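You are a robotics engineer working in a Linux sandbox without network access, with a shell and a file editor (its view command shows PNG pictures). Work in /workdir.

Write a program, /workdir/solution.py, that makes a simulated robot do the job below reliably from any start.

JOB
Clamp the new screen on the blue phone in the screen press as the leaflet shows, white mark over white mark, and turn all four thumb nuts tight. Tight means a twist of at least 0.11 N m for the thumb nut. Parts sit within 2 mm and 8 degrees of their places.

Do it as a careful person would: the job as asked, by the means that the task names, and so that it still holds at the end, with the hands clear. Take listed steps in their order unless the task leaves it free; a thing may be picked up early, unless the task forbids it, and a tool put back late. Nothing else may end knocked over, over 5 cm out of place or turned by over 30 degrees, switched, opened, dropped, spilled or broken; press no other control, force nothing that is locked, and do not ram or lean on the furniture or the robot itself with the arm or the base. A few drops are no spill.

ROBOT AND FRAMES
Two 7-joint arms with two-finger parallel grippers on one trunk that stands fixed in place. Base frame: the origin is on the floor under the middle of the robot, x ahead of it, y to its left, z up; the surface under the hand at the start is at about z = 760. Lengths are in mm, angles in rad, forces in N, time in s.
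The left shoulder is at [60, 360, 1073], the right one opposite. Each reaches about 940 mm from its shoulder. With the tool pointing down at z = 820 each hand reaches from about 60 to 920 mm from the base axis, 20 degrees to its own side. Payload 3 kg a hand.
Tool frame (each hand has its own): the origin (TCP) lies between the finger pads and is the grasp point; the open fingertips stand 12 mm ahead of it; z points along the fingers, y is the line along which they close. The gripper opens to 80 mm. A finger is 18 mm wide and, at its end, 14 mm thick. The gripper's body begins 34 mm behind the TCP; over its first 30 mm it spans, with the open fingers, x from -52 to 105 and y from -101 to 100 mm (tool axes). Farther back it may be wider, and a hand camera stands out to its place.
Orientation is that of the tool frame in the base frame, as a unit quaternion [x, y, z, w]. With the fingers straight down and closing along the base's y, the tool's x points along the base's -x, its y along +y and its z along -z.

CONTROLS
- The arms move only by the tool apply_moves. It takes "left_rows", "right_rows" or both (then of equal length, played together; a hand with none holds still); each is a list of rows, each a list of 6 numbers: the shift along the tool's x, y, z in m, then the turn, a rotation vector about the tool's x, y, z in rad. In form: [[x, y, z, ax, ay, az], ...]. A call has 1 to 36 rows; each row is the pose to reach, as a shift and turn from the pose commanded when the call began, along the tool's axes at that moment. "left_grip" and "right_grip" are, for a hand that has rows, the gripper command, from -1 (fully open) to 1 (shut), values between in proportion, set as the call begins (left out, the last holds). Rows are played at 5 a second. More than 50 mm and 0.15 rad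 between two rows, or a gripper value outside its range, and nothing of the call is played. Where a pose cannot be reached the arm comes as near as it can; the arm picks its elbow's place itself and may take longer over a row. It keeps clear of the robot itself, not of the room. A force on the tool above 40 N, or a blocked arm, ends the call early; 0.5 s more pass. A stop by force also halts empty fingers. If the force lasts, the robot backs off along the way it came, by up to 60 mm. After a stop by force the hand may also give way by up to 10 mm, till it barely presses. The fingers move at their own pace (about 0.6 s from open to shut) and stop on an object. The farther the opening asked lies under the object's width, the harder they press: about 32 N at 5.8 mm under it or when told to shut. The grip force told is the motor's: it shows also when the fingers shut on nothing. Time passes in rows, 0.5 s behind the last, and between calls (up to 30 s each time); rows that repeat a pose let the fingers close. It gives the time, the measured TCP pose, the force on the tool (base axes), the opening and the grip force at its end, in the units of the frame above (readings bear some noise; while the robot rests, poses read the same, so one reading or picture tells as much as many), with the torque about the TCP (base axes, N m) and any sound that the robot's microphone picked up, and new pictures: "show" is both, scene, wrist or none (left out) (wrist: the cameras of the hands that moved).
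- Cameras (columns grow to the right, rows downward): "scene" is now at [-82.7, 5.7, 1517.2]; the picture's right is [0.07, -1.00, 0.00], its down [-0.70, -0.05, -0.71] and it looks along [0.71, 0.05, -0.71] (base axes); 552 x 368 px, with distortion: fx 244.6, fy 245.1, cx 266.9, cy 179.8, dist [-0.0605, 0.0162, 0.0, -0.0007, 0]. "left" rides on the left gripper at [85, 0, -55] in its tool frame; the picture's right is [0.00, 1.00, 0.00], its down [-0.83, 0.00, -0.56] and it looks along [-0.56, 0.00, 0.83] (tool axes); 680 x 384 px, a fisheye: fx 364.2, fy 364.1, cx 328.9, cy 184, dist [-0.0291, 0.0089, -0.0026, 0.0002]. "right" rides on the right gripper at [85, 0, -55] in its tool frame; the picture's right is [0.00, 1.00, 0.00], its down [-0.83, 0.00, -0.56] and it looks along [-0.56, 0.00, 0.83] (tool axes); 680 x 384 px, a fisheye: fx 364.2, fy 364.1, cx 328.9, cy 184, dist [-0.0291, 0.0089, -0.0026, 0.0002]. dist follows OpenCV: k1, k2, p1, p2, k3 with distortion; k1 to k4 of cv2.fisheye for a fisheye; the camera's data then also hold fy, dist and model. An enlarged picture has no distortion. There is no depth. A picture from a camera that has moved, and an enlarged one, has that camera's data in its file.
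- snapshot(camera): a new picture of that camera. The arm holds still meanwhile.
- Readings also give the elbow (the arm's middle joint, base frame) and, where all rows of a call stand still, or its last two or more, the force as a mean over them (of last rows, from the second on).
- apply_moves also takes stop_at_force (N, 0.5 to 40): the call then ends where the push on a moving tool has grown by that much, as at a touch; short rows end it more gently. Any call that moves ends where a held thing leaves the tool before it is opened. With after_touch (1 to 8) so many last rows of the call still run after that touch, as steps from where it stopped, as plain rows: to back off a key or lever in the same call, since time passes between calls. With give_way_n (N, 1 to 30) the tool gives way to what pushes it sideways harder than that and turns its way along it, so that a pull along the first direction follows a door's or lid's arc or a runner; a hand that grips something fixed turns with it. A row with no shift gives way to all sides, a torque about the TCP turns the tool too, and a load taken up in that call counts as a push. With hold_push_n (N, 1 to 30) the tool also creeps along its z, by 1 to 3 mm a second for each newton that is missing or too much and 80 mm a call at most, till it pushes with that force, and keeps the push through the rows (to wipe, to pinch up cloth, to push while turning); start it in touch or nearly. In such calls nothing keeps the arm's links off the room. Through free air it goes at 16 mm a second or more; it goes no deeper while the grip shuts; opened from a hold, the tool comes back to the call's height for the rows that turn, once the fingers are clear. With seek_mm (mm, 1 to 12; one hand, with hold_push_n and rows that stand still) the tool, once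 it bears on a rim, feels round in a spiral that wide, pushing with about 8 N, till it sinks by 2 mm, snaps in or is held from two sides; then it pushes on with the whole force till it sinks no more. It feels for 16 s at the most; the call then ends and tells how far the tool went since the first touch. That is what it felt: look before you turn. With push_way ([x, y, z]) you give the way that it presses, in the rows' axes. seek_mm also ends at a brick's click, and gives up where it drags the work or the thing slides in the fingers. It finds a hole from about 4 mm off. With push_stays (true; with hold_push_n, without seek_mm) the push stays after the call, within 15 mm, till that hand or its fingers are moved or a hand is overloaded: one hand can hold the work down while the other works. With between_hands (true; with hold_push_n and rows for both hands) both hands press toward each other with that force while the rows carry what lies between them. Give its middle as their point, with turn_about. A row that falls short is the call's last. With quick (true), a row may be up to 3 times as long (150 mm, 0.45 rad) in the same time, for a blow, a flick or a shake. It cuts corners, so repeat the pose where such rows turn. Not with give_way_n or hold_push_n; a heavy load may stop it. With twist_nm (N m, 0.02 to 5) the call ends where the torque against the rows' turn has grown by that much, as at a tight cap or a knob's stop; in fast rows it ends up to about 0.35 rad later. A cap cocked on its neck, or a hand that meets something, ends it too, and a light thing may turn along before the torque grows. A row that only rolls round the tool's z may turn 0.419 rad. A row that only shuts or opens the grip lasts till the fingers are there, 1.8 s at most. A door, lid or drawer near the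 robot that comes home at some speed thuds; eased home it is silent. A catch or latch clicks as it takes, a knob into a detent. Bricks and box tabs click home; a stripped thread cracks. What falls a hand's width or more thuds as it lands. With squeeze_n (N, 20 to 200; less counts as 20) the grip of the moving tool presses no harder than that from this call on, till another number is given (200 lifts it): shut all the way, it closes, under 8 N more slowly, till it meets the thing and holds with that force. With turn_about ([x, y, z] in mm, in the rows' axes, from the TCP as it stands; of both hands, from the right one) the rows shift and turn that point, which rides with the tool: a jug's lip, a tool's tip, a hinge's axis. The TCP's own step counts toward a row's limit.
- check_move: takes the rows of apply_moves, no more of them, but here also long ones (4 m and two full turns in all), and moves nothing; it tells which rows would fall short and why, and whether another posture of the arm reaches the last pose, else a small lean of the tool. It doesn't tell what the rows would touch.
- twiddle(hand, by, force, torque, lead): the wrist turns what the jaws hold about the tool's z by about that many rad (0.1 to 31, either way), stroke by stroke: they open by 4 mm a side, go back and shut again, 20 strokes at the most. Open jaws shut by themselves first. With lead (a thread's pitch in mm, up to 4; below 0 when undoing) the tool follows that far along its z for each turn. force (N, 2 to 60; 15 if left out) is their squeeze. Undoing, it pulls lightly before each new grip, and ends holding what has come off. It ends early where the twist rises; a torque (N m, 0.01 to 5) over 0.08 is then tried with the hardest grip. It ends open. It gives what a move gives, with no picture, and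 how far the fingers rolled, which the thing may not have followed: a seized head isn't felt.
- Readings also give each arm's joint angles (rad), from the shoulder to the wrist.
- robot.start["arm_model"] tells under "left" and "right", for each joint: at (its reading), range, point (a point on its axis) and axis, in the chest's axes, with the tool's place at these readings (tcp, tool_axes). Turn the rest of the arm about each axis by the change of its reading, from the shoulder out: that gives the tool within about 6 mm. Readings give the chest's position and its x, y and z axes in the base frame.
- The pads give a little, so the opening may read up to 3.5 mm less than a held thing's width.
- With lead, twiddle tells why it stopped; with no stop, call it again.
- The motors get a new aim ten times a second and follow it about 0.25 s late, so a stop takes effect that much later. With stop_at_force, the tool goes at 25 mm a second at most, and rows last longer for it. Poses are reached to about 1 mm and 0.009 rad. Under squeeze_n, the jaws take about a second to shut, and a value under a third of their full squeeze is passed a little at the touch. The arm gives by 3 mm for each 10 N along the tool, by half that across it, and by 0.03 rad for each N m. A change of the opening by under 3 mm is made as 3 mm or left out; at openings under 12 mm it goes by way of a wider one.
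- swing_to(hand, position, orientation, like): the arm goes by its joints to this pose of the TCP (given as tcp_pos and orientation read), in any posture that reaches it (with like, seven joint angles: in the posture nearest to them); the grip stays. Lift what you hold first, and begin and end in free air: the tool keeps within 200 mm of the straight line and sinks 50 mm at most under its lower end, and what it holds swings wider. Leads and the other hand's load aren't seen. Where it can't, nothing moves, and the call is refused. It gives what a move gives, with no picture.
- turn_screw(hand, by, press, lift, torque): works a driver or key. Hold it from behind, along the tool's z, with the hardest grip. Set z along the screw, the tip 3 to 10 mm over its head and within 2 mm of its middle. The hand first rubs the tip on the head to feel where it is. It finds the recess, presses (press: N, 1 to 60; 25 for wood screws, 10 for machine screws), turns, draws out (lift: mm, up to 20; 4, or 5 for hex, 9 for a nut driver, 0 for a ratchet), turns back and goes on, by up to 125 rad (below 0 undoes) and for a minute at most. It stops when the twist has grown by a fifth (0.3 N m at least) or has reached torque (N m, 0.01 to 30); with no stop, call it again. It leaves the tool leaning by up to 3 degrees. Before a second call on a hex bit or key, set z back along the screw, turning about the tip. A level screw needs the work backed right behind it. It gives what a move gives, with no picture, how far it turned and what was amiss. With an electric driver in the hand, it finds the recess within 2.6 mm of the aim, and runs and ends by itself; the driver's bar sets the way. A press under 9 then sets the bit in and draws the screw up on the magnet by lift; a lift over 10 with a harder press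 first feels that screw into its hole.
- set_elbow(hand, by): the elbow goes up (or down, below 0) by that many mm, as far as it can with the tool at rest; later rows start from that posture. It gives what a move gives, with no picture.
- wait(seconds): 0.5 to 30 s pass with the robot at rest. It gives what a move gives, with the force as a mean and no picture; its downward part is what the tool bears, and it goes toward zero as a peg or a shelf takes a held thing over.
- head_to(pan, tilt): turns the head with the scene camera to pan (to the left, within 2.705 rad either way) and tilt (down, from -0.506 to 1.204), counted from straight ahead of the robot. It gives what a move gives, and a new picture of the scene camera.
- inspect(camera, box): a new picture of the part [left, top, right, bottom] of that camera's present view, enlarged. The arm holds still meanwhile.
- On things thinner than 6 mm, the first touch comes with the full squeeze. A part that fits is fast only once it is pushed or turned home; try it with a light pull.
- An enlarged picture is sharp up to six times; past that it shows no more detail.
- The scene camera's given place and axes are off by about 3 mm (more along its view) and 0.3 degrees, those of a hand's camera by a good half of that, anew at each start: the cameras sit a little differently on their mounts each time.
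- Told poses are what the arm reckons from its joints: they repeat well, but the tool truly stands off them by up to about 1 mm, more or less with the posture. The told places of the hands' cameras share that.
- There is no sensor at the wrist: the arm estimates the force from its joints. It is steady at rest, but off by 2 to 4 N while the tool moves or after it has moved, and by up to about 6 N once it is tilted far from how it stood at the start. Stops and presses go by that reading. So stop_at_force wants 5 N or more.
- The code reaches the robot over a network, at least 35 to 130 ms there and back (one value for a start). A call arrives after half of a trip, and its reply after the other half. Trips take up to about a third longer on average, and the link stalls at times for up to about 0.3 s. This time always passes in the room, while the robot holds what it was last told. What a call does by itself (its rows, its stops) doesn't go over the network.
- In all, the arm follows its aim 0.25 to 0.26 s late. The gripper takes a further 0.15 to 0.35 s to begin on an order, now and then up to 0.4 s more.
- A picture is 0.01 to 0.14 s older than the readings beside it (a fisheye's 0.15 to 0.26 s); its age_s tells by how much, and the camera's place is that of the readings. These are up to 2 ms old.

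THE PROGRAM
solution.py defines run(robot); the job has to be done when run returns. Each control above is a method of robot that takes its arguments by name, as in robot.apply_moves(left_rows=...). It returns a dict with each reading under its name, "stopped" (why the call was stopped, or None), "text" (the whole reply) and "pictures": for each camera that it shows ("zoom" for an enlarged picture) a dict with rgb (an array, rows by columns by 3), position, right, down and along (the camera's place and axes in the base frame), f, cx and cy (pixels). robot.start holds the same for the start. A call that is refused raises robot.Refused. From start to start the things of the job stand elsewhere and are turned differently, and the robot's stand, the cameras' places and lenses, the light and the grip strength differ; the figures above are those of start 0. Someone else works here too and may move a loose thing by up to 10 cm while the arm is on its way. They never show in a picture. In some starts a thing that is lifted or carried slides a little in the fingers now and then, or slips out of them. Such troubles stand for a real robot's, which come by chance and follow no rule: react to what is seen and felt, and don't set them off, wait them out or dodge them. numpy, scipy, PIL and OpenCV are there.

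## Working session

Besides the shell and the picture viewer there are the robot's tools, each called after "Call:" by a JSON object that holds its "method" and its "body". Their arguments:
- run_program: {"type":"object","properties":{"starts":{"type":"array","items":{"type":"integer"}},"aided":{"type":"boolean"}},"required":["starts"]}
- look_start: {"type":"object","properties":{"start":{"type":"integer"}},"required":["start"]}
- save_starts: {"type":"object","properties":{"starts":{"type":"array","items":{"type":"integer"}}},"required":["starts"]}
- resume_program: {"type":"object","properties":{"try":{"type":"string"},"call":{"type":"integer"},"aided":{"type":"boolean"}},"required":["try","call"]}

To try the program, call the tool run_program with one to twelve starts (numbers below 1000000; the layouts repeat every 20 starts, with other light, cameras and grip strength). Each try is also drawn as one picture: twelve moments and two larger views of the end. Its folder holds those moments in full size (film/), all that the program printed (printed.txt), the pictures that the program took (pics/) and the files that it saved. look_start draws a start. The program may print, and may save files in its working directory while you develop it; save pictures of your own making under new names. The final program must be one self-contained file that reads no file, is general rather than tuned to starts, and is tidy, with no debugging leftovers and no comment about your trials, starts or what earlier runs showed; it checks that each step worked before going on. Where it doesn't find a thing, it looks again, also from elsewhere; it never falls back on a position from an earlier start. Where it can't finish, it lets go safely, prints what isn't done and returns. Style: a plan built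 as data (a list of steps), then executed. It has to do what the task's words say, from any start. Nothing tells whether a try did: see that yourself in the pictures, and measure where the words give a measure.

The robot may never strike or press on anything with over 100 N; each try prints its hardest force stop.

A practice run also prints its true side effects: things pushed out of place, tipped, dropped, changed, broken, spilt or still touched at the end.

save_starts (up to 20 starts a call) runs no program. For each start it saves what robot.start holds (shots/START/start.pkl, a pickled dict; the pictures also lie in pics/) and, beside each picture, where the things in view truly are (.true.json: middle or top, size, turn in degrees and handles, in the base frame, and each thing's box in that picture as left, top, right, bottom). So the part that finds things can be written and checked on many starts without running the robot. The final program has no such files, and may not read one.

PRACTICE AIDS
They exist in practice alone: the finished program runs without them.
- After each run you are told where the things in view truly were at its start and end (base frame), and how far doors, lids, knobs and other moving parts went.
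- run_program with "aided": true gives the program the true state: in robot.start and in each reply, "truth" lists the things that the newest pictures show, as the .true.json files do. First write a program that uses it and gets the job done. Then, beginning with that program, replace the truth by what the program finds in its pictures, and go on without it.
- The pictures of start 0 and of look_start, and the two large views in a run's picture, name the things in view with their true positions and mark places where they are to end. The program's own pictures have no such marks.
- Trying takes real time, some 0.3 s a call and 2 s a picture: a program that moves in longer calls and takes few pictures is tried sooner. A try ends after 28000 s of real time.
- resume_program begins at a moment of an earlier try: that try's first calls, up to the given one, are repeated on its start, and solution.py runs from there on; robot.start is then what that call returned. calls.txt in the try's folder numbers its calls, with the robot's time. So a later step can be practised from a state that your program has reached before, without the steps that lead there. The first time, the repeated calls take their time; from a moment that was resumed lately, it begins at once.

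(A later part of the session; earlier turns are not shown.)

```bash
cd /workdir && grep -n -B7 -A3 -i "40 N\|force on the tool\|stopped" runs/034_start22/replies.txt | cut -c1-330 | head -70; cut -c1-200 runs/034_start22/log.txt | head -50
```

```text
42-42 apply_moves {'left_rows': (2, array([  0.,   0., -50.,   0.,   0.,  -0.]))} 64.5 [584.7 186.3 835. ] [ 1.1 -0.6  0.1] 58.0 [-0.13  0.43  0.42  2.25 -0.46  0.45 -0.92] 
43-43 apply_moves {'left_rows': (8, array([-195.76,  -16.66,  -24.26,   -0.  ,    0.  ,   -0.  ]))} 66.6 [566.6 -12.  859.1] [-1.1  0.8  1.9] 58.0 [ 0.16  0.57  0.5   1.96 -0.52  0.66 -0.58] 
44-44 apply_moves {'left_rows': (7, array([-0.02, -2.82, 30.87, -0.  ,  0.  , -0.  ])), 'stop_at_force': 6} 68.6 [567.  -10.4 826.9] [0.  0.1 0.5] 58.0 [ 0.18  0.63  0.46  1.94 -0.56  0.62 -0.55] 
45-45 wait {'seconds': 0.5} 69.6 
46-46 inspect {'camera': 'left', 'box': [102, 21, 548, 384]} None 
47-47 inspect {'camera': 'left', 'box': [0, 0, 648, 384]} None 
48-48 apply_moves {'left_rows': (1, array([ 0.22, -0.37,  0.26, -0.02,  0.  ,  0.  ]))} 70.7 [566.6 -10.5 826.5] [0.6 0.3 1.3] 58.0 [ 0.2   0.63  0.45  1.95 -0.58  0.61 -0.53] 
49:49 apply_moves {'left_rows': (9, array([-0.04, -2.86, 26.75,  0.  ,  0.  , -0.  ])), 'stop_at_force': 6} 72.0 [566.7 -10.3 817.4] [0.5 1.5 1.8] 58.0 [ 0.21  0.64  0.43  1.95 -0.6   0.59 -0.52] stopped in row 4 (left hand): the force on the tool changed by as much as was asked; the commanded pose now lies on the row's line, as
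50-50 apply_moves {'left_rows': (1, array([ 0.25,  0.64, -9.11,  0.  , -0.  ,  0.  ]))} 72.8 [566.1  -9.8 826. ] [0.  0.4 1.3] 58.0 [ 0.2   0.63  0.45  1.95 -0.58  0.61 -0.54] 
51-51 wait {'seconds': 0.5} 73.8 
52-52 inspect {'camera': 'left', 'box': [101, 18, 545, 384]} None 
--
78-78 wait {'seconds': 0.5} 135.7 
79-79 inspect {'camera': 'left', 'box': [257, 0, 640, 323]} None 
80-80 apply_moves {'left_rows': (3, array([-0.25, 55.31, 79.03,  0.  , -0.  , -0.  ])), 'left_grip': 0.9} 140.7 [494.8 157.3 810.8] [-0.5  0.2  1. ] 3.2 [-0.02  0.35  0.4   2.44 -0.36  0.39 -0.52] 
81-81 apply_moves {'left_rows': (2, array([-0., -0.,  0.,  0.,  0., -0.])), 'squeeze_n': 20, 'left_grip': 0.9} 141.7 [495.  157.3 810.9] [-0.3  0.3  1. ] 3.2 [-0.02  0.35  0.4   2.44 -0.36  0.39 -0.52] 
82-82 wait {'seconds': 0.5} 142.7 
83-83 apply_moves {'left_rows': (7, array([-0.18,  0.06, 22.98,  0.  ,  0.  ,  0.  ])), 'stop_at_force': 6} 144.6 [495.8 157.  788.6] [1.9 0.3 2.3] 3.2 [ 0.02  0.42  0.35  2.42 -0.42  0.35 -0.48] 
84-84 apply_moves {'left_rows': (5, array([-0. , -0. ,  4.5,  0. ,  0. , -0. ]))} 146.2 [495.7 156.8 785.6] [-0.7  2.7  7.7] 3.2 [ 0.03  0.43  0.34  2.42 -0.43  0.34 -0.47] 
85:85 apply_moves {'left_rows': (13, array([17.7, 16.2,  0. ,  0. ,  0. ,  0. ]))} 148.8 [501.1 171.6 785.6] [0.6 1.6 3.1] 3.2 [-0.01  0.42  0.34  2.43 -0.42  0.34 -0.51] stops so far: 1, the hardest at 40 N | stopped in row 11 (left hand): the force on the tool passed its limit at 40 N (the readings are from after the stop); th
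86:86 apply_moves {'left_rows': (12, array([ 294.14,  -21.26, -263.89,    0.  ,   -0.  ,   -1.22]))} 151.7 [ 379.4  439.4 1048.8] [ 0.8 -0.3  1.9] 3.2 [-0.49 -0.7   0.23  2.76  0.18  1.08 -0.4 ] stops so far: 1, the hardest at 40 N
87:87 head_to {'pan': 0, 'tilt': 0.9} 152.8 stops so far: 1, the hardest at 40 N
88-88 inspect {'camera': 'scene', 'box': [306, 172, 435, 250]} None 
89-89 inspect {'camera': 'scene', 'box': [195, 172, 319, 250]} None 
90-90 inspect {'camera': 'scene', 'box': [80, 172, 212, 250]} None 
91-91 inspect {'camera': 'scene', 'box': [299, 122, 402, 174]} None 
92-92 inspect {'camera': 'scene', 'box': [209, 122, 308, 174]} None 
93-93 inspect {'camera': 'scene', 'box': [116, 122, 221, 174]} None 
94:94 apply_moves {'left_rows': (9, array([ -63.97, -302.23,  160.  ,    0.  ,    0.  ,    1.22])), 'left_grip': -0.72} 168.5 [444.  137.4 889.7] [ 0.2  0.6 -0.7] 69.2 [-0.09  0.03  0.61  2.59 -0.04  0.53 -0.67] stops so far: 1, the hardest at 40 N
95:95 wait {'seconds': 0.5} 169.5 stops so far: 1, the hardest at 40 N
96-96 inspect {'camera': 'left', 'box': [256, 0, 642, 322]} None 
97:97 apply_moves {'left_rows': (10, array([ 305.86,   43.24, -160.16,    0.  ,    0.  ,   -1.22]))} 176.1 [ 379.7  440.6 1048.7] [0.9 0.2 1.6] 69.2 [-0.5  -0.69  0.24  2.75  0.18  1.08 -0.4 ] stops so far: 1, the hardest at 40 N
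98:98 apply_moves {'right_rows': (16, array([-62.8 , 602.66, 160.  ,   0.  ,   0.  ,  -1.57])), 'right_grip': -0.72} 180.7 [443.8 162.3 891.6] [-0.6  0.1 -1.9] 68.8 [ 0.19  0.72  0.85  1.8  -0.67  0.93 -0.22] stops so far: 1, the hardest at 40 N
99:99 wait {'seconds': 0.5} 181.7 stops so far: 1, the hardest at 40 N
100-100 inspect {'camera': 'right', 'box': [54, 0, 361, 311]} None 
101-101 check_move {'right_rows': (2, array([  0.06, -55.11, 110.04,  -0.04,   0.  ,   0.  ]))} None every row is in reach
102:102 apply_moves {'right_rows': (3, array([ -0.06, -57.26,  60.09,  -0.04,   0.  ,   0.  ])), 'right_grip': -0.595} 185.9 [500.9 162.6 831.6] [-1.1 -0.8 -0.1] 63.8 [ 0.24  0.93  0.78  1.59 -0.72  0.96 -0.32] stops so far: 1, the hardest at 40 N
103:103 wait {'seconds': 0.5} 186.9 stops so far: 1, the hardest at 40 N
104-104 inspect {'camera': 'right', 'box': [184, 0, 487, 344]} None 
105-105 check_move {'right_rows': (2, array([-0.02,  0.86, 50.38,  0.05, -0.  , -0.  ]))} None every row is in reach
106:106 apply_moves {'right_rows': (1, array([ 0.07,  2.76, 10.42,  0.05, -0.  , -0.  ])), 'right_grip': -0.595} 189.9 [498.  162.8 820.6] [-0.8 -0.1 -0.4] 63.8 [ 0.26  0.92  0.74  1.62 -0.76  0.9  -0.27] stops so far: 1, the hardest at 40 N
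107:107 apply_moves {'right_rows': (12, array([ 0.,  0., 40.,  0., -0.,  0.])), 'stop_at_force': 6} 192.8 [498.1 163.3 781.4] [ 0.1 -1.   0.9] 63.8 [ 0.29  0.98  0.7   1.6  -0.8   0.85 -0.26] stops so far: 1, the hardest at 40 N
108:108 apply_moves {'right_rows': (2, array([ 0.,  0.,  0., -0., -0.,  0.])), 'squeeze_n': 20, 'right_grip': 1.0} 194.7 [498.4 163.3 781.3] [-0.4 -2.3  0.8] 58.8 [ 0.29  0.99  0.7   1.6  -0.79  0.85 -0.26] stops so far: 1, the hardest at 40 N
109:109 wait {'seconds': 0.5} 195.7 stops so far: 1, the hardest at 40 N
110:110 apply_moves {'right_rows': (2, array([  0.,  -0., -50.,   0.,  -0.,   0.]))} 196.6 [497.7 162.9 830.8] [-1.6  0.3 -2.5] 58.8 [ 0.26  0.89  0.74  1.63 -0.74  0.91 -0.28] stops so far: 1, the hardest at 40 N
111:111 apply_moves {'right_rows': (8, array([170.52, -70.35, -29.51,  -0.01,   0.  ,  -0.  ]))} 198.8 [566.9  -7.8 861. ] [-1.1  0.  -0.4] 58.8 [-0.16  0.69  0.82  1.93 -0.69  0.82 -0.53] stops so far: 1, the hardest at 40 N
112:112 apply_moves {'right_rows': (7, array([ 0.02,  0.02, 31.  ,  0.  ,  0.  , -0.  ])), 'stop_at_force': 6} 200.7 [567.6  -7.6 829.7] [-1.  -0.2  0.8] 58.8 [-0.12  0.75  0.77  1.92 -0.73  0.78 -0.5 ] stops so far: 1, the hardest at 40 N
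113:113 wait {'seconds': 0.5} 201.8 stops so far: 1, the hardest at 40 N
114-114 inspect {'camera': 'right', 'box': [97, 16, 562, 384]} None 
115-115 inspect {'camera': 'right', 'box': [5, 0, 658, 384]} None 
116:116 apply_moves {'right_rows': (1, array([1.24, 0.01, 0.29, 0.01, 0.  , 0.  ]))} 203.0 [567.5  -8.8 829.5] [-1.   0.8  0.6] 58.8 [-0.12  0.74  0.77  1.92 -0.73  0.78 -0.51] stops so far: 1, the hardest at 40 N
117:117 apply_moves {'right_rows': (10, array([-0.01,  0.11, 28.3 ,  0.  , -0.  , -0.  ])), 'stop_at_force': 6} 205.5 [567.3  -9.  802.2] [-0.3 -1.6  2.3] 58.8 [-0.08  0.79  0.72  1.9  -0.77  0.75 -0.48] stops so far: 1, the hardest at 40 N
118:118 apply_moves {'right_rows': (2, array([-0.,  0.,  0., -0.,  0., -0.])), 'squeeze_n': 20, 'right_grip': -0.6699999999999999} 206.7 [567.2  -9.  801. ] [-0.7 -0.3  0.7] 66.8 [-0.08  0.79  0.72  1.9  -0.78  0.74 -0.48] stops so far: 1, the hardest at 40 N
119:119 wait {'seconds': 0.5} 207.7 stops so far: 1, the hardest at 40 N
120:120 apply_moves {'right_rows': (2, array([  0.,   0., -50.,  -0.,  -0.,   0.]))} 208.7 [567.1  -9.4 851.2] [ 0.7  0.7 -0.8] 66.8 [-0.15  0.71  0.81  1.93 -0.71  0.81 -0.51] stops so far: 1, the hardest at 40 N
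121:121 wait {'seconds': 0.5} 209.7 stops so far: 1, the hardest at 40 N
122-122 inspect {'camera': 'right', 'box': [125, 0, 533, 366]} None 
123:123 apply_moves {'right_rows': (14, array([ 431.56,  184.93, -199.23,   -0.01,    0.  ,    1.57]))} 213.3 [ 379.7 -439.3 1049.9] [ 0.5  0.3 -1.3] 66.8 [-0.82 -0.78  0.54  2.74  0.41  1.15 -0.6 ] stops so far: 1, the hardest at 40 N
124:124 apply_moves {'left_rows': (12, array([ -94.39, -253.48,  160.  ,    0.  ,    0.  ,    1.57])), 'left_grip': -0.6225} 216.3 [474.8 185.8 890.2] [-0.5 -1.2  0.6] 65.2 [-0.05  0.04  0.44  2.57 -0.04  0.53 -1.14] stops so far: 1, the hardest at 40 N
125:125 wait {'seconds': 0.5} 217.3 stops so far: 1, the hardest at 40 N
126-126 inspect {'camera': 'left', 'box': [56, 0, 350, 320]} None 
127-127 check_move {'left_rows': (2, array([ -1.39, -55.11, 103.03,   0.01,   0.  ,   0.  ]))} None every row is in reach
128:128 apply_moves {'left_rows': (2, array([ -1.52, -54.71,  53.03,   0.01,   0.  ,   0.  ])), 'left_grip': -0.6225} 219.4 [419.4 184.9 837.1] [-0.1  1.2  0. ] 65.2 [-0.02  0.1   0.44  2.72 -0.12  0.34 -1.03] stops so far: 1, the hardest at 40 N
129:129 wait {'seconds': 0.5} 220.5 stops so far: 1, the hardest at 40 N
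130-130 inspect {'camera': 'left', 'box': [189, 0, 468, 333]} None 
131-131 check_move {'left_rows': (2, array([-0.02, -0.18, 50.67,  0.01, -0.  , -0.  ]))} None every row is in reach
132:132 apply_moves {'left_rows': (1, array([ 0.17,  0.13, 10.68,  0.01, -0.  , -0.  ])), 'left_grip': -0.6225} 221.4 [419.5 185.1 826.3] [-0.1  1.3  0.7] 65.2 [-0.01  0.14  0.42  2.71 -0.17  0.32 -1.01] stops so far: 1, the hardest at 40 N
133:133 apply_moves {'left_rows': (11, array([-0.,  0., 40., -0., -0., -0.])), 'stop_at_force': 6} 224.2 [419.  185.2 785.9] [ 0.1 -0.2  2. ] 65.2 [ 0.09  0.28  0.28  2.68 -0.36  0.21 -0.87] stops so far: 1, the hardest at 40 N
134:134 apply_moves {'left_rows': (2, array([ 0.,  0.,  0., -0.,  0., -0.])), 'squeeze_n': 20, 'left_grip': 1.0} 226.2 [419.4 185.3 786. ] [0.1 1.3 2.5] 54.2 [ 0.09  0.28  0.28  2.68 -0.36  0.21 -0.86] stops so far: 1, the hardest at 40 N
135:135 wait {'seconds': 0.5} 227.3 stops so far: 1, the hardest at 40 N
survey 0.86 0.85 ['plate', 'n pad', 'd pad', 'phone', 'creen', 'p bar', 'p bar', 'b nut', 'b nut', 'b nut', 'b nut', 'asher', 'asher', 'asher', 'asher'] 
calibrate right 0.93 [-1.7   1.    1.99] [-1.33 -2.43 -0.41] [567.11  -9.94 766.  ] h -0.1 t 0.1 
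calibrate left 0.93 [ 0.45 -0.49  1.72] [-0.64 -3.33 -0.67] [567.46  -9.97 766.  ] h -0.0 t 0.1 
look1 red bed pad left 0.91 [591.08 185.13 773.49] h 90.0 t 0.2 #1
look2 0.94 [591.   185.44 773.58] h 90.0 t 0.1 #2
grasp [589.93 185.46 785.23  -1.57  -0.    -0.09] 68.6 hold [ 0.    1.08 11.65 -3.14 -0.09  0.  ] room 5.3 
gripped 58.0 [ 0.5 -0.4  1.6] 
  load 0.98 [ 0.16  0.01 -0.11] [0.9 0.1 0.1] | 0.98 [ 0.16  0.   -0.11] [0.9 0.1 0.1] #3
  press 0.88 [567.39  -9.42 765.55] h -0.1 t 0.2 #4
  hover [-0.34  0.22 -0.3 ] [ -1.55   3.91 -15.87] 
  down 17.8 [ 0.35 -0.28 17.78] [0.5 1.5 1.8] 
  load 0.98 [-0.08  0.04  0.1 ] [ 0.   0.3 -0. ] | 0.98 [-0.08  0.04  0.1 ] [ 0.   0.3 -0. ] #5
  press 0.91 [567.04  -9.3  765.82] h -0.0 t 0.2 #6
  hover [-0.25  0.08  0.27] [ 0.16  6.32 -1.04] 
  down 0.0 [-0.04  0.3  -0.19] [-0.6  1.6  1.9] 
check 0.86 [-0.55  0.19  0.39] [-0.2 -0.1  0. ] 0.67 #7
       TRUE pad [567.0, -10.0, 784.0] -90.0 0 [782.0, 787.0] 
look1 blue phone left 0.9 [505.26 184.92 766.82] h 90.0 t 0.3 #8
look2 0.56 [505.37 184.83 766.57] h 90.0 t 0.5 #9
Setback: the blue phone is not where it was.
scan blue phone 0.88 [495.93 156.21 767.07] h 89.8 t 0.7 True #10
scan blue phone 0.61 [595.4  107.37 812.51] h -34.5 t 46.5 False #11
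scan blue phone 0.59 [611.2  117.96 794.36] h -32.5 t 44.0 False #12
scan blue phone 0.5 [417.02 184.23 772.04] h 89.9 t 8.1 False 
scan blue phone 0.49 [545.46 158.49 862.98] h 57.8 t 45.2 False 
scan blue phone 0.48 [598.96 143.17 812.41] h 145.7 t 43.1 False 
scan blue phone 0.47 [599.09 174.35 805.33] h 85.1 t 40.8 False 
scan blue phone 0.46 [517.25 127.6  719.23] h -110.0 t 41.1 False 
scan blue phone 0.44 [614.25 116.77 799.74] h 107.5 t 39.7 False 
scan blue phone 0.32 [583.38 111.82 771.08] h 1.2 t 10.5 False 
scan blue phone 0.32 [541.53 111.21 773.35] h 179.9 t 21.6 False 
scan blue phone 0.29 [432.93 157.04 790.95] h -39.3 t 41.1 False 
scan blue phone 0.28 [421.23 212.4  770.9 ] h 68.8 t 35.1 False 
scan blue phone 0.28 [423.46 175.45 797.83] h 134.1 t 32.2 False 
look1 blue phone left 0.94 [495.24 156.56 766.93] h 89.9 t 0.2 #13
look1 blue phone left 0.91 [495.66 156.55 766.98] h 89.9 t 0.5 #14
Setback: the left arm was stopped: stopped in row 11 (left hand): the force on the tool passed its limit at 40 N (the readings are from after the stop); the commanded pose is now the measured one.
survey 0.86 0.85 ['plate', 'n pad', 'phone', 'creen', 'p bar', 'p bar', 'b nut', 'b nut', 'b nut', 'b nut', 'asher', 'asher', 'asher', 'asher'] 
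look1 blue phone left 0.91 [497.8  162.52 766.8 ] h 89.9 t 0.5 #15
look1 blue phone right 0.88 [497.75 162.43 767.13] h 89.7 t 0.5 #16
look2 0.89 [497.8  162.35 767.04] h 89.8 t 0.4 #17
grasp [497.72 162.34 780.24   1.57   0.    -0.01] 63.8 hold [ 0.  -0.  13.2  0.   0.   0. ] room 2.9 
gripped 58.8 [-0.4 -1.2  0.6] 
  load 0.83 [ 0.36 -0.12  0.16] [ 0.2 -0.   0. ] | 0.83 [ 0.36 -0.12  0.17] [ 0.2 -0.   0. ] #18
  press 0.87 [567.46 -10.14 765.96] h -0.1 t 0.2 #19
  hover [-0.01 -1.24 -0.29] [-0.91 -2.45 -5.04] 
  down 0.0 [0.09 0.47 1.45] [-0.3 -1.6  2.3] 
  press 0.82 [567.22 -10.06 765.89] h -0.1 t 0.2 #20
check 0.95 [ 0.41 -0.31  1.01] [-0.2  0.1 -0. ] 1.23 #21
       TRUE phone [567.0, -10.0, 792.0] -90.0 0 [787.0, 796.0] 
```

```bash
cd /workdir && for r in runs/02[46]_* runs/03[346]_*; do grep -A1 "^look1 new screen" $r/log.txt | grep -v "^--" | cut -c1-90 | sed "s/look1 new screen//" | paste - - | sed "s/^/$(basename $r) /"; done | awk '{$1=$1};1' | cut -c1-170
```

```text
024_start30 left 0.86 [369.61 135.24 773.69] h 89.8 t 0.5 #12 look2 0.89 [369.23 135.17 773.16] h 90.0 t 0.1 #13
024_start31 left 0.79 [469.7 184.75 772.81] h 89.7 t 0.7 #12 look2 0.84 [469.27 185.28 773.37] h 89.7 t 0.1 #13
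024_start31 left 0.84 [615.69 -8.96 797.23] h 90.1 t 2.5 #18 look2 0.7 [616.94 -9.33 796.06] h 89.4 t 1.2 #19
024_start32 left 0.95 [468.91 234.78 773.08] h 90.0 t 1.1 #12 Setback: the left hand finds no way to grasp the new screen.
024_start33 left 0.88 [419.3 134.79 773.1 ] h 90.0 t 0.7 #14 look2 0.88 [419.08 134.98 773.49] h 90.0 t 0.5 #15
024_start33 left 0.86 [565.95 -59.95 796.16] h 89.5 t 0.8 #20 look2 0.72 [566.07 -59.59 797.01] h 89.8 t 2.0 #21
024_start33 right 0.8 [568.63 -60.66 796.18] h 90.4 t 4.8 #22 look2 0.61 [568.43 -61.62 796.69] h 90.6 t 5.2 #23
024_start33 right 0.83 [557.67 -60.4 793.28] h 89.8 t 2.9 #24 look2 0.71 [557.28 -62.35 794.46] h 90.1 t 1.5 #25
024_start34 left 0.85 [517.11 186.81 776.85] h 90.8 t 6.4 #12 look2 0.73 [519.61 186.35 774.23] h 90.4 t 2.1 #13
024_start36 left 0.88 [519.67 285.11 772.58] h 89.8 t 0.5 #12 look2 0.91 [519.31 285.36 773.1 ] h 89.9 t 0.1 #13
024_start37 left 0.9 [470.54 184.59 767.8 ] h 90.6 t 4.1 #14 look2 0.85 [469.02 184.98 772.73] h 90.2 t 0.7 #15
024_start38 left 0.9 [469.93 285.03 768.15] h 90.2 t 4.3 #12 look2 0.9 [468.26 285.58 773.2 ] h 89.9 t 0.6 #13
024_start39 left 0.92 [519.27 233.96 772.57] h 89.5 t 0.5 #12 look2 0.85 [519.29 234.65 772.77] h 89.7 t 0.3 #13
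026_start32 left 0.77 [465.16 235.68 774.35] h 90.2 t 1.1 #12 look2 0.59 [468.06 234.32 770.09] h 90.4 t 2.1 #13
026_start32 left 0.89 [468.13 234.97 773.4 ] h 90.0 t 0.5 #17 right 0.91 [468.42 234.51 772.48] h 90.1 t 0.9 #18
026_start32 look2 0.8 [468.58 235.14 772.56] h 90.0 t 0.9 #19 left 0.9 [467.23 233.93 768.07] h 88.8 t 4.3 #23
026_start32 look2 0.96 [465.49 234.56 773.3 ] h 88.5 t 0.8 #24
026_start39 left 0.92 [519.12 234.08 772.69] h 89.6 t 0.4 #12 look2 0.89 [519.07 234.37 772.89] h 89.7 t 0.3 #13
026_start40 left 0.9 [568.4 235.09 774.41] h 90.1 t 0.5 #18 look2 0.89 [567.86 235.38 773.51] h 89.9 t 0.3 #19
026_start41 left 0.84 [469.48 285.65 773.19] h 90.2 t 0.8 #20 look2 0.86 [468.86 285.94 773.41] h 90.1 t 1.5 #21
026_start42 left 0.87 [419.49 185.72 773.9 ] h 89.8 t 0.6 #12 look2 0.9 [419.1 185.51 773.26] h 90.0 t 0.1 #13
026_start43 left 0.91 [568.7 235.26 772.85] h 89.6 t 0.4 #14 look2 0.96 [568.62 235.35 773.22] h 89.7 t 0.4 #15
026_start44 left 0.94 [518.73 285.08 772.62] h 90.0 t 0.7 #12 look2 0.92 [518.48 285.25 773.06] h 89.9 t 0.4 #13
026_start45 left 0.85 [469.33 284.96 772.73] h 89.8 t 0.6 #12 look2 0.89 [468.98 285.16 773.31] h 89.9 t 0.2 #13
026_start46 left 0.91 [470.93 184.4 768.02] h 90.1 t 4.5 #12 look2 0.84 [469.39 185.43 772.96] h 89.9 t 0.6 #13
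026_start47 left 0.87 [419.31 335.41 773.75] h 89.4 t 0.5 #18 look2 0.87 [419.16 335.28 773.43] h 89.6 t 0.4 #19
026_start48 left 0.83 [469.26 285.03 773.34] h 90.1 t 1.1 #14 look2 0.79 [468.86 285.16 773.44] h 90.0 t 0.3 #15
026_start48 left 0.88 [496.92 257.75 765.37] h 90.6 t 9.4 #19 Setback: the fingers find no room at the new screen.
026_start48 left 1.0 [493.89 256.34 772.59] h 90.4 t 12.0 #20 left 0.96 [493.21 256.93 772.4 ] h 90.3 t 12.1 #21
026_start48 dragged [8. 0.] [-4.3 -0.9 7. ] left 0.91 [499.99 256.23 771.56] h 90.6 t 10.0 #22
026_start48 dragged [8. 0.] [-1.6 1.5 7.6] left 0.94 [507.57 255.29 770.77] h 90.8 t 8.4 #23
026_start48 dragged [7.39 3.06] [-4.4 -2.7 6.4] left 0.92 [513.6 257.93 770.2 ] h 89.9 t 7.8 #24
026_start48 dragged [29.56 12.25] [-1.4 -2. 1.3] left 0.2 [529.12 257.97 765.58] h -92.1 t 2.3 #25
026_start48 left 0.23 [529.06 256.82 764.74] h 84.9 t 4.1 #26 Setback: the new screen is not where it was.
026_start48 left 0.97 [515.76 257.88 767.01] h 89.0 t 0.7 #37 dragged [29.56 12.25] [-2.4 -2.7 3.2]
026_start48 right 0.8 [531.59 265.62 760.89] h 88.5 t 3.7 #38 left 0.99 [528.46 262.24 766.85] h 88.4 t 0.6 #39
026_start48 dragged [22.17 9.18] [-5.1 -1.9 7.8] right 0.99 [541.37 265.58 766.89] h 87.9 t 0.5 #40
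026_start48 look2 0.98 [541.65 265.71 766.22] h 88.1 t 0.6 #41
026_start49 left 0.86 [369.94 235.32 773.85] h 89.9 t 0.5 #13 look2 0.81 [369.21 235.01 772.83] h 90.1 t 0.3 #14
033_start20 left 0.91 [569.42 234.94 774.36] h 90.3 t 0.5 #12 look2 0.92 [568.92 235.26 773.44] h 90.1 t 0.1 #13
033_start21 left 0.9 [470.78 284.52 768.58] h 90.3 t 4.8 #20 look2 0.64 [469.93 284.77 771.67] h 89.6 t 1.2 #21
033_start22 left 0.89 [419.69 185.43 773.41] h 89.9 t 0.3 #14 look2 0.91 [419.26 185.26 772.76] h 90.0 t 0.3 #15
033_start23 left 0.91 [568.85 234.98 772.63] h 89.9 t 0.5 #20 look2 0.94 [568.74 235.04 772.88] h 89.9 t 0.4 #21
033_start24 left 0.91 [519.19 285.02 772.77] h 89.7 t 0.7 #12 look2 0.92 [519.09 285.39 773.12] h 89.7 t 0.7 #13
033_start25 left 0.78 [469.72 285.27 772.81] h 90.1 t 0.6 #23 look2 0.87 [469.68 285.17 772.94] h 90.1 t 0.4 #24
033_start26 left 0.88 [469.9 184.71 772.91] h 90.1 t 0.5 #14 look2 0.93 [469.75 184.92 773.04] h 90.1 t 0.5 #15
033_start27 left 0.92 [419.06 335.39 773.44] h 90.0 t 0.4 #12 look2 0.91 [418.65 335.22 772.83] h 90.1 t 0.1 #13
033_start28 left 0.87 [469.34 285.76 773.39] h 90.2 t 1.0 #12 look2 0.86 [469.03 285.72 773.56] h 90.1 t 0.1 #13
033_start29 left 0.86 [369.08 235.4 771.05] h 89.7 t 3.5 #12 look2 0.72 [369.12 235.45 772.61] h 89.8 t 0.4 #13
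034_start22 left 0.89 [419.33 185.09 773.75] h 89.9 t 0.4 #22 look2 0.92 [419.08 184.97 773.02] h 90.0 t 0.8 #23
034_start24 left 0.89 [519.43 285.14 773.51] h 90.1 t 1.0 #12 look2 0.89 [518.98 285.25 773.66] h 89.9 t 0.2 #13
034_start28 left 0.88 [469.47 285.37 772.9 ] h 90.0 t 0.5 #12 look2 0.95 [469.11 285.67 773.47] h 90.1 t 0.5 #13
036_start20 left 0.83 [568.17 235.63 774.14] h 90.3 t 0.5 #17 look2 0.93 [568.73 235.35 773.15] h 90.1 t 0.3 #18
036_start21 left 0.9 [470.54 284.61 768.47] h 90.3 t 5.0 #12 look2 0.93 [468.93 285.15 773.49] h 90.0 t 0.3 #13
036_start24 left 0.95 [519.27 284.74 772.96] h 89.8 t 0.7 #12 look2 0.85 [519.42 285.18 772.87] h 89.8 t 0.7 #13
036_start25 left 0.84 [471.18 284.47 768.47] h 90.3 t 3.8 #14 look2 0.9 [469.83 285.33 772.61] h 90.1 t 0.3 #15
036_start26 left 0.91 [469.89 184.87 772.95] h 90.1 t 0.6 #12 look2 0.92 [469.69 185.07 773.27] h 90.2 t 0.5 #13
036_start27 left 0.91 [419.25 335.19 773.7 ] h 89.8 t 0.4 #14 look2 0.92 [418.95 335.07 772.89] h 90.0 t 0.6 #15
036_start28 left 0.88 [469.28 285.78 773.41] h 90.2 t 1.1 #12 look2 0.9 [469.36 285.59 773.23] h 90.1 t 0.6 #13
036_start29 left 0.88 [369.56 235.67 773.9 ] h 89.6 t 0.5 #12 look2 0.85 [369.51 235.5 773.61] h 89.8 t 0.3 #13
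036_start30 left 0.86 [369.73 135.23 773.79] h 89.8 t 0.5 #17 look2 0.91 [369.49 135.07 773.15] h 90.0 t 0.4 #18
036_start31 left 0.86 [469.42 184.92 772.86] h 89.8 t 0.5 #12 look2 0.87 [469.01 185.45 773.27] h 89.9 t 0.3 #13
```

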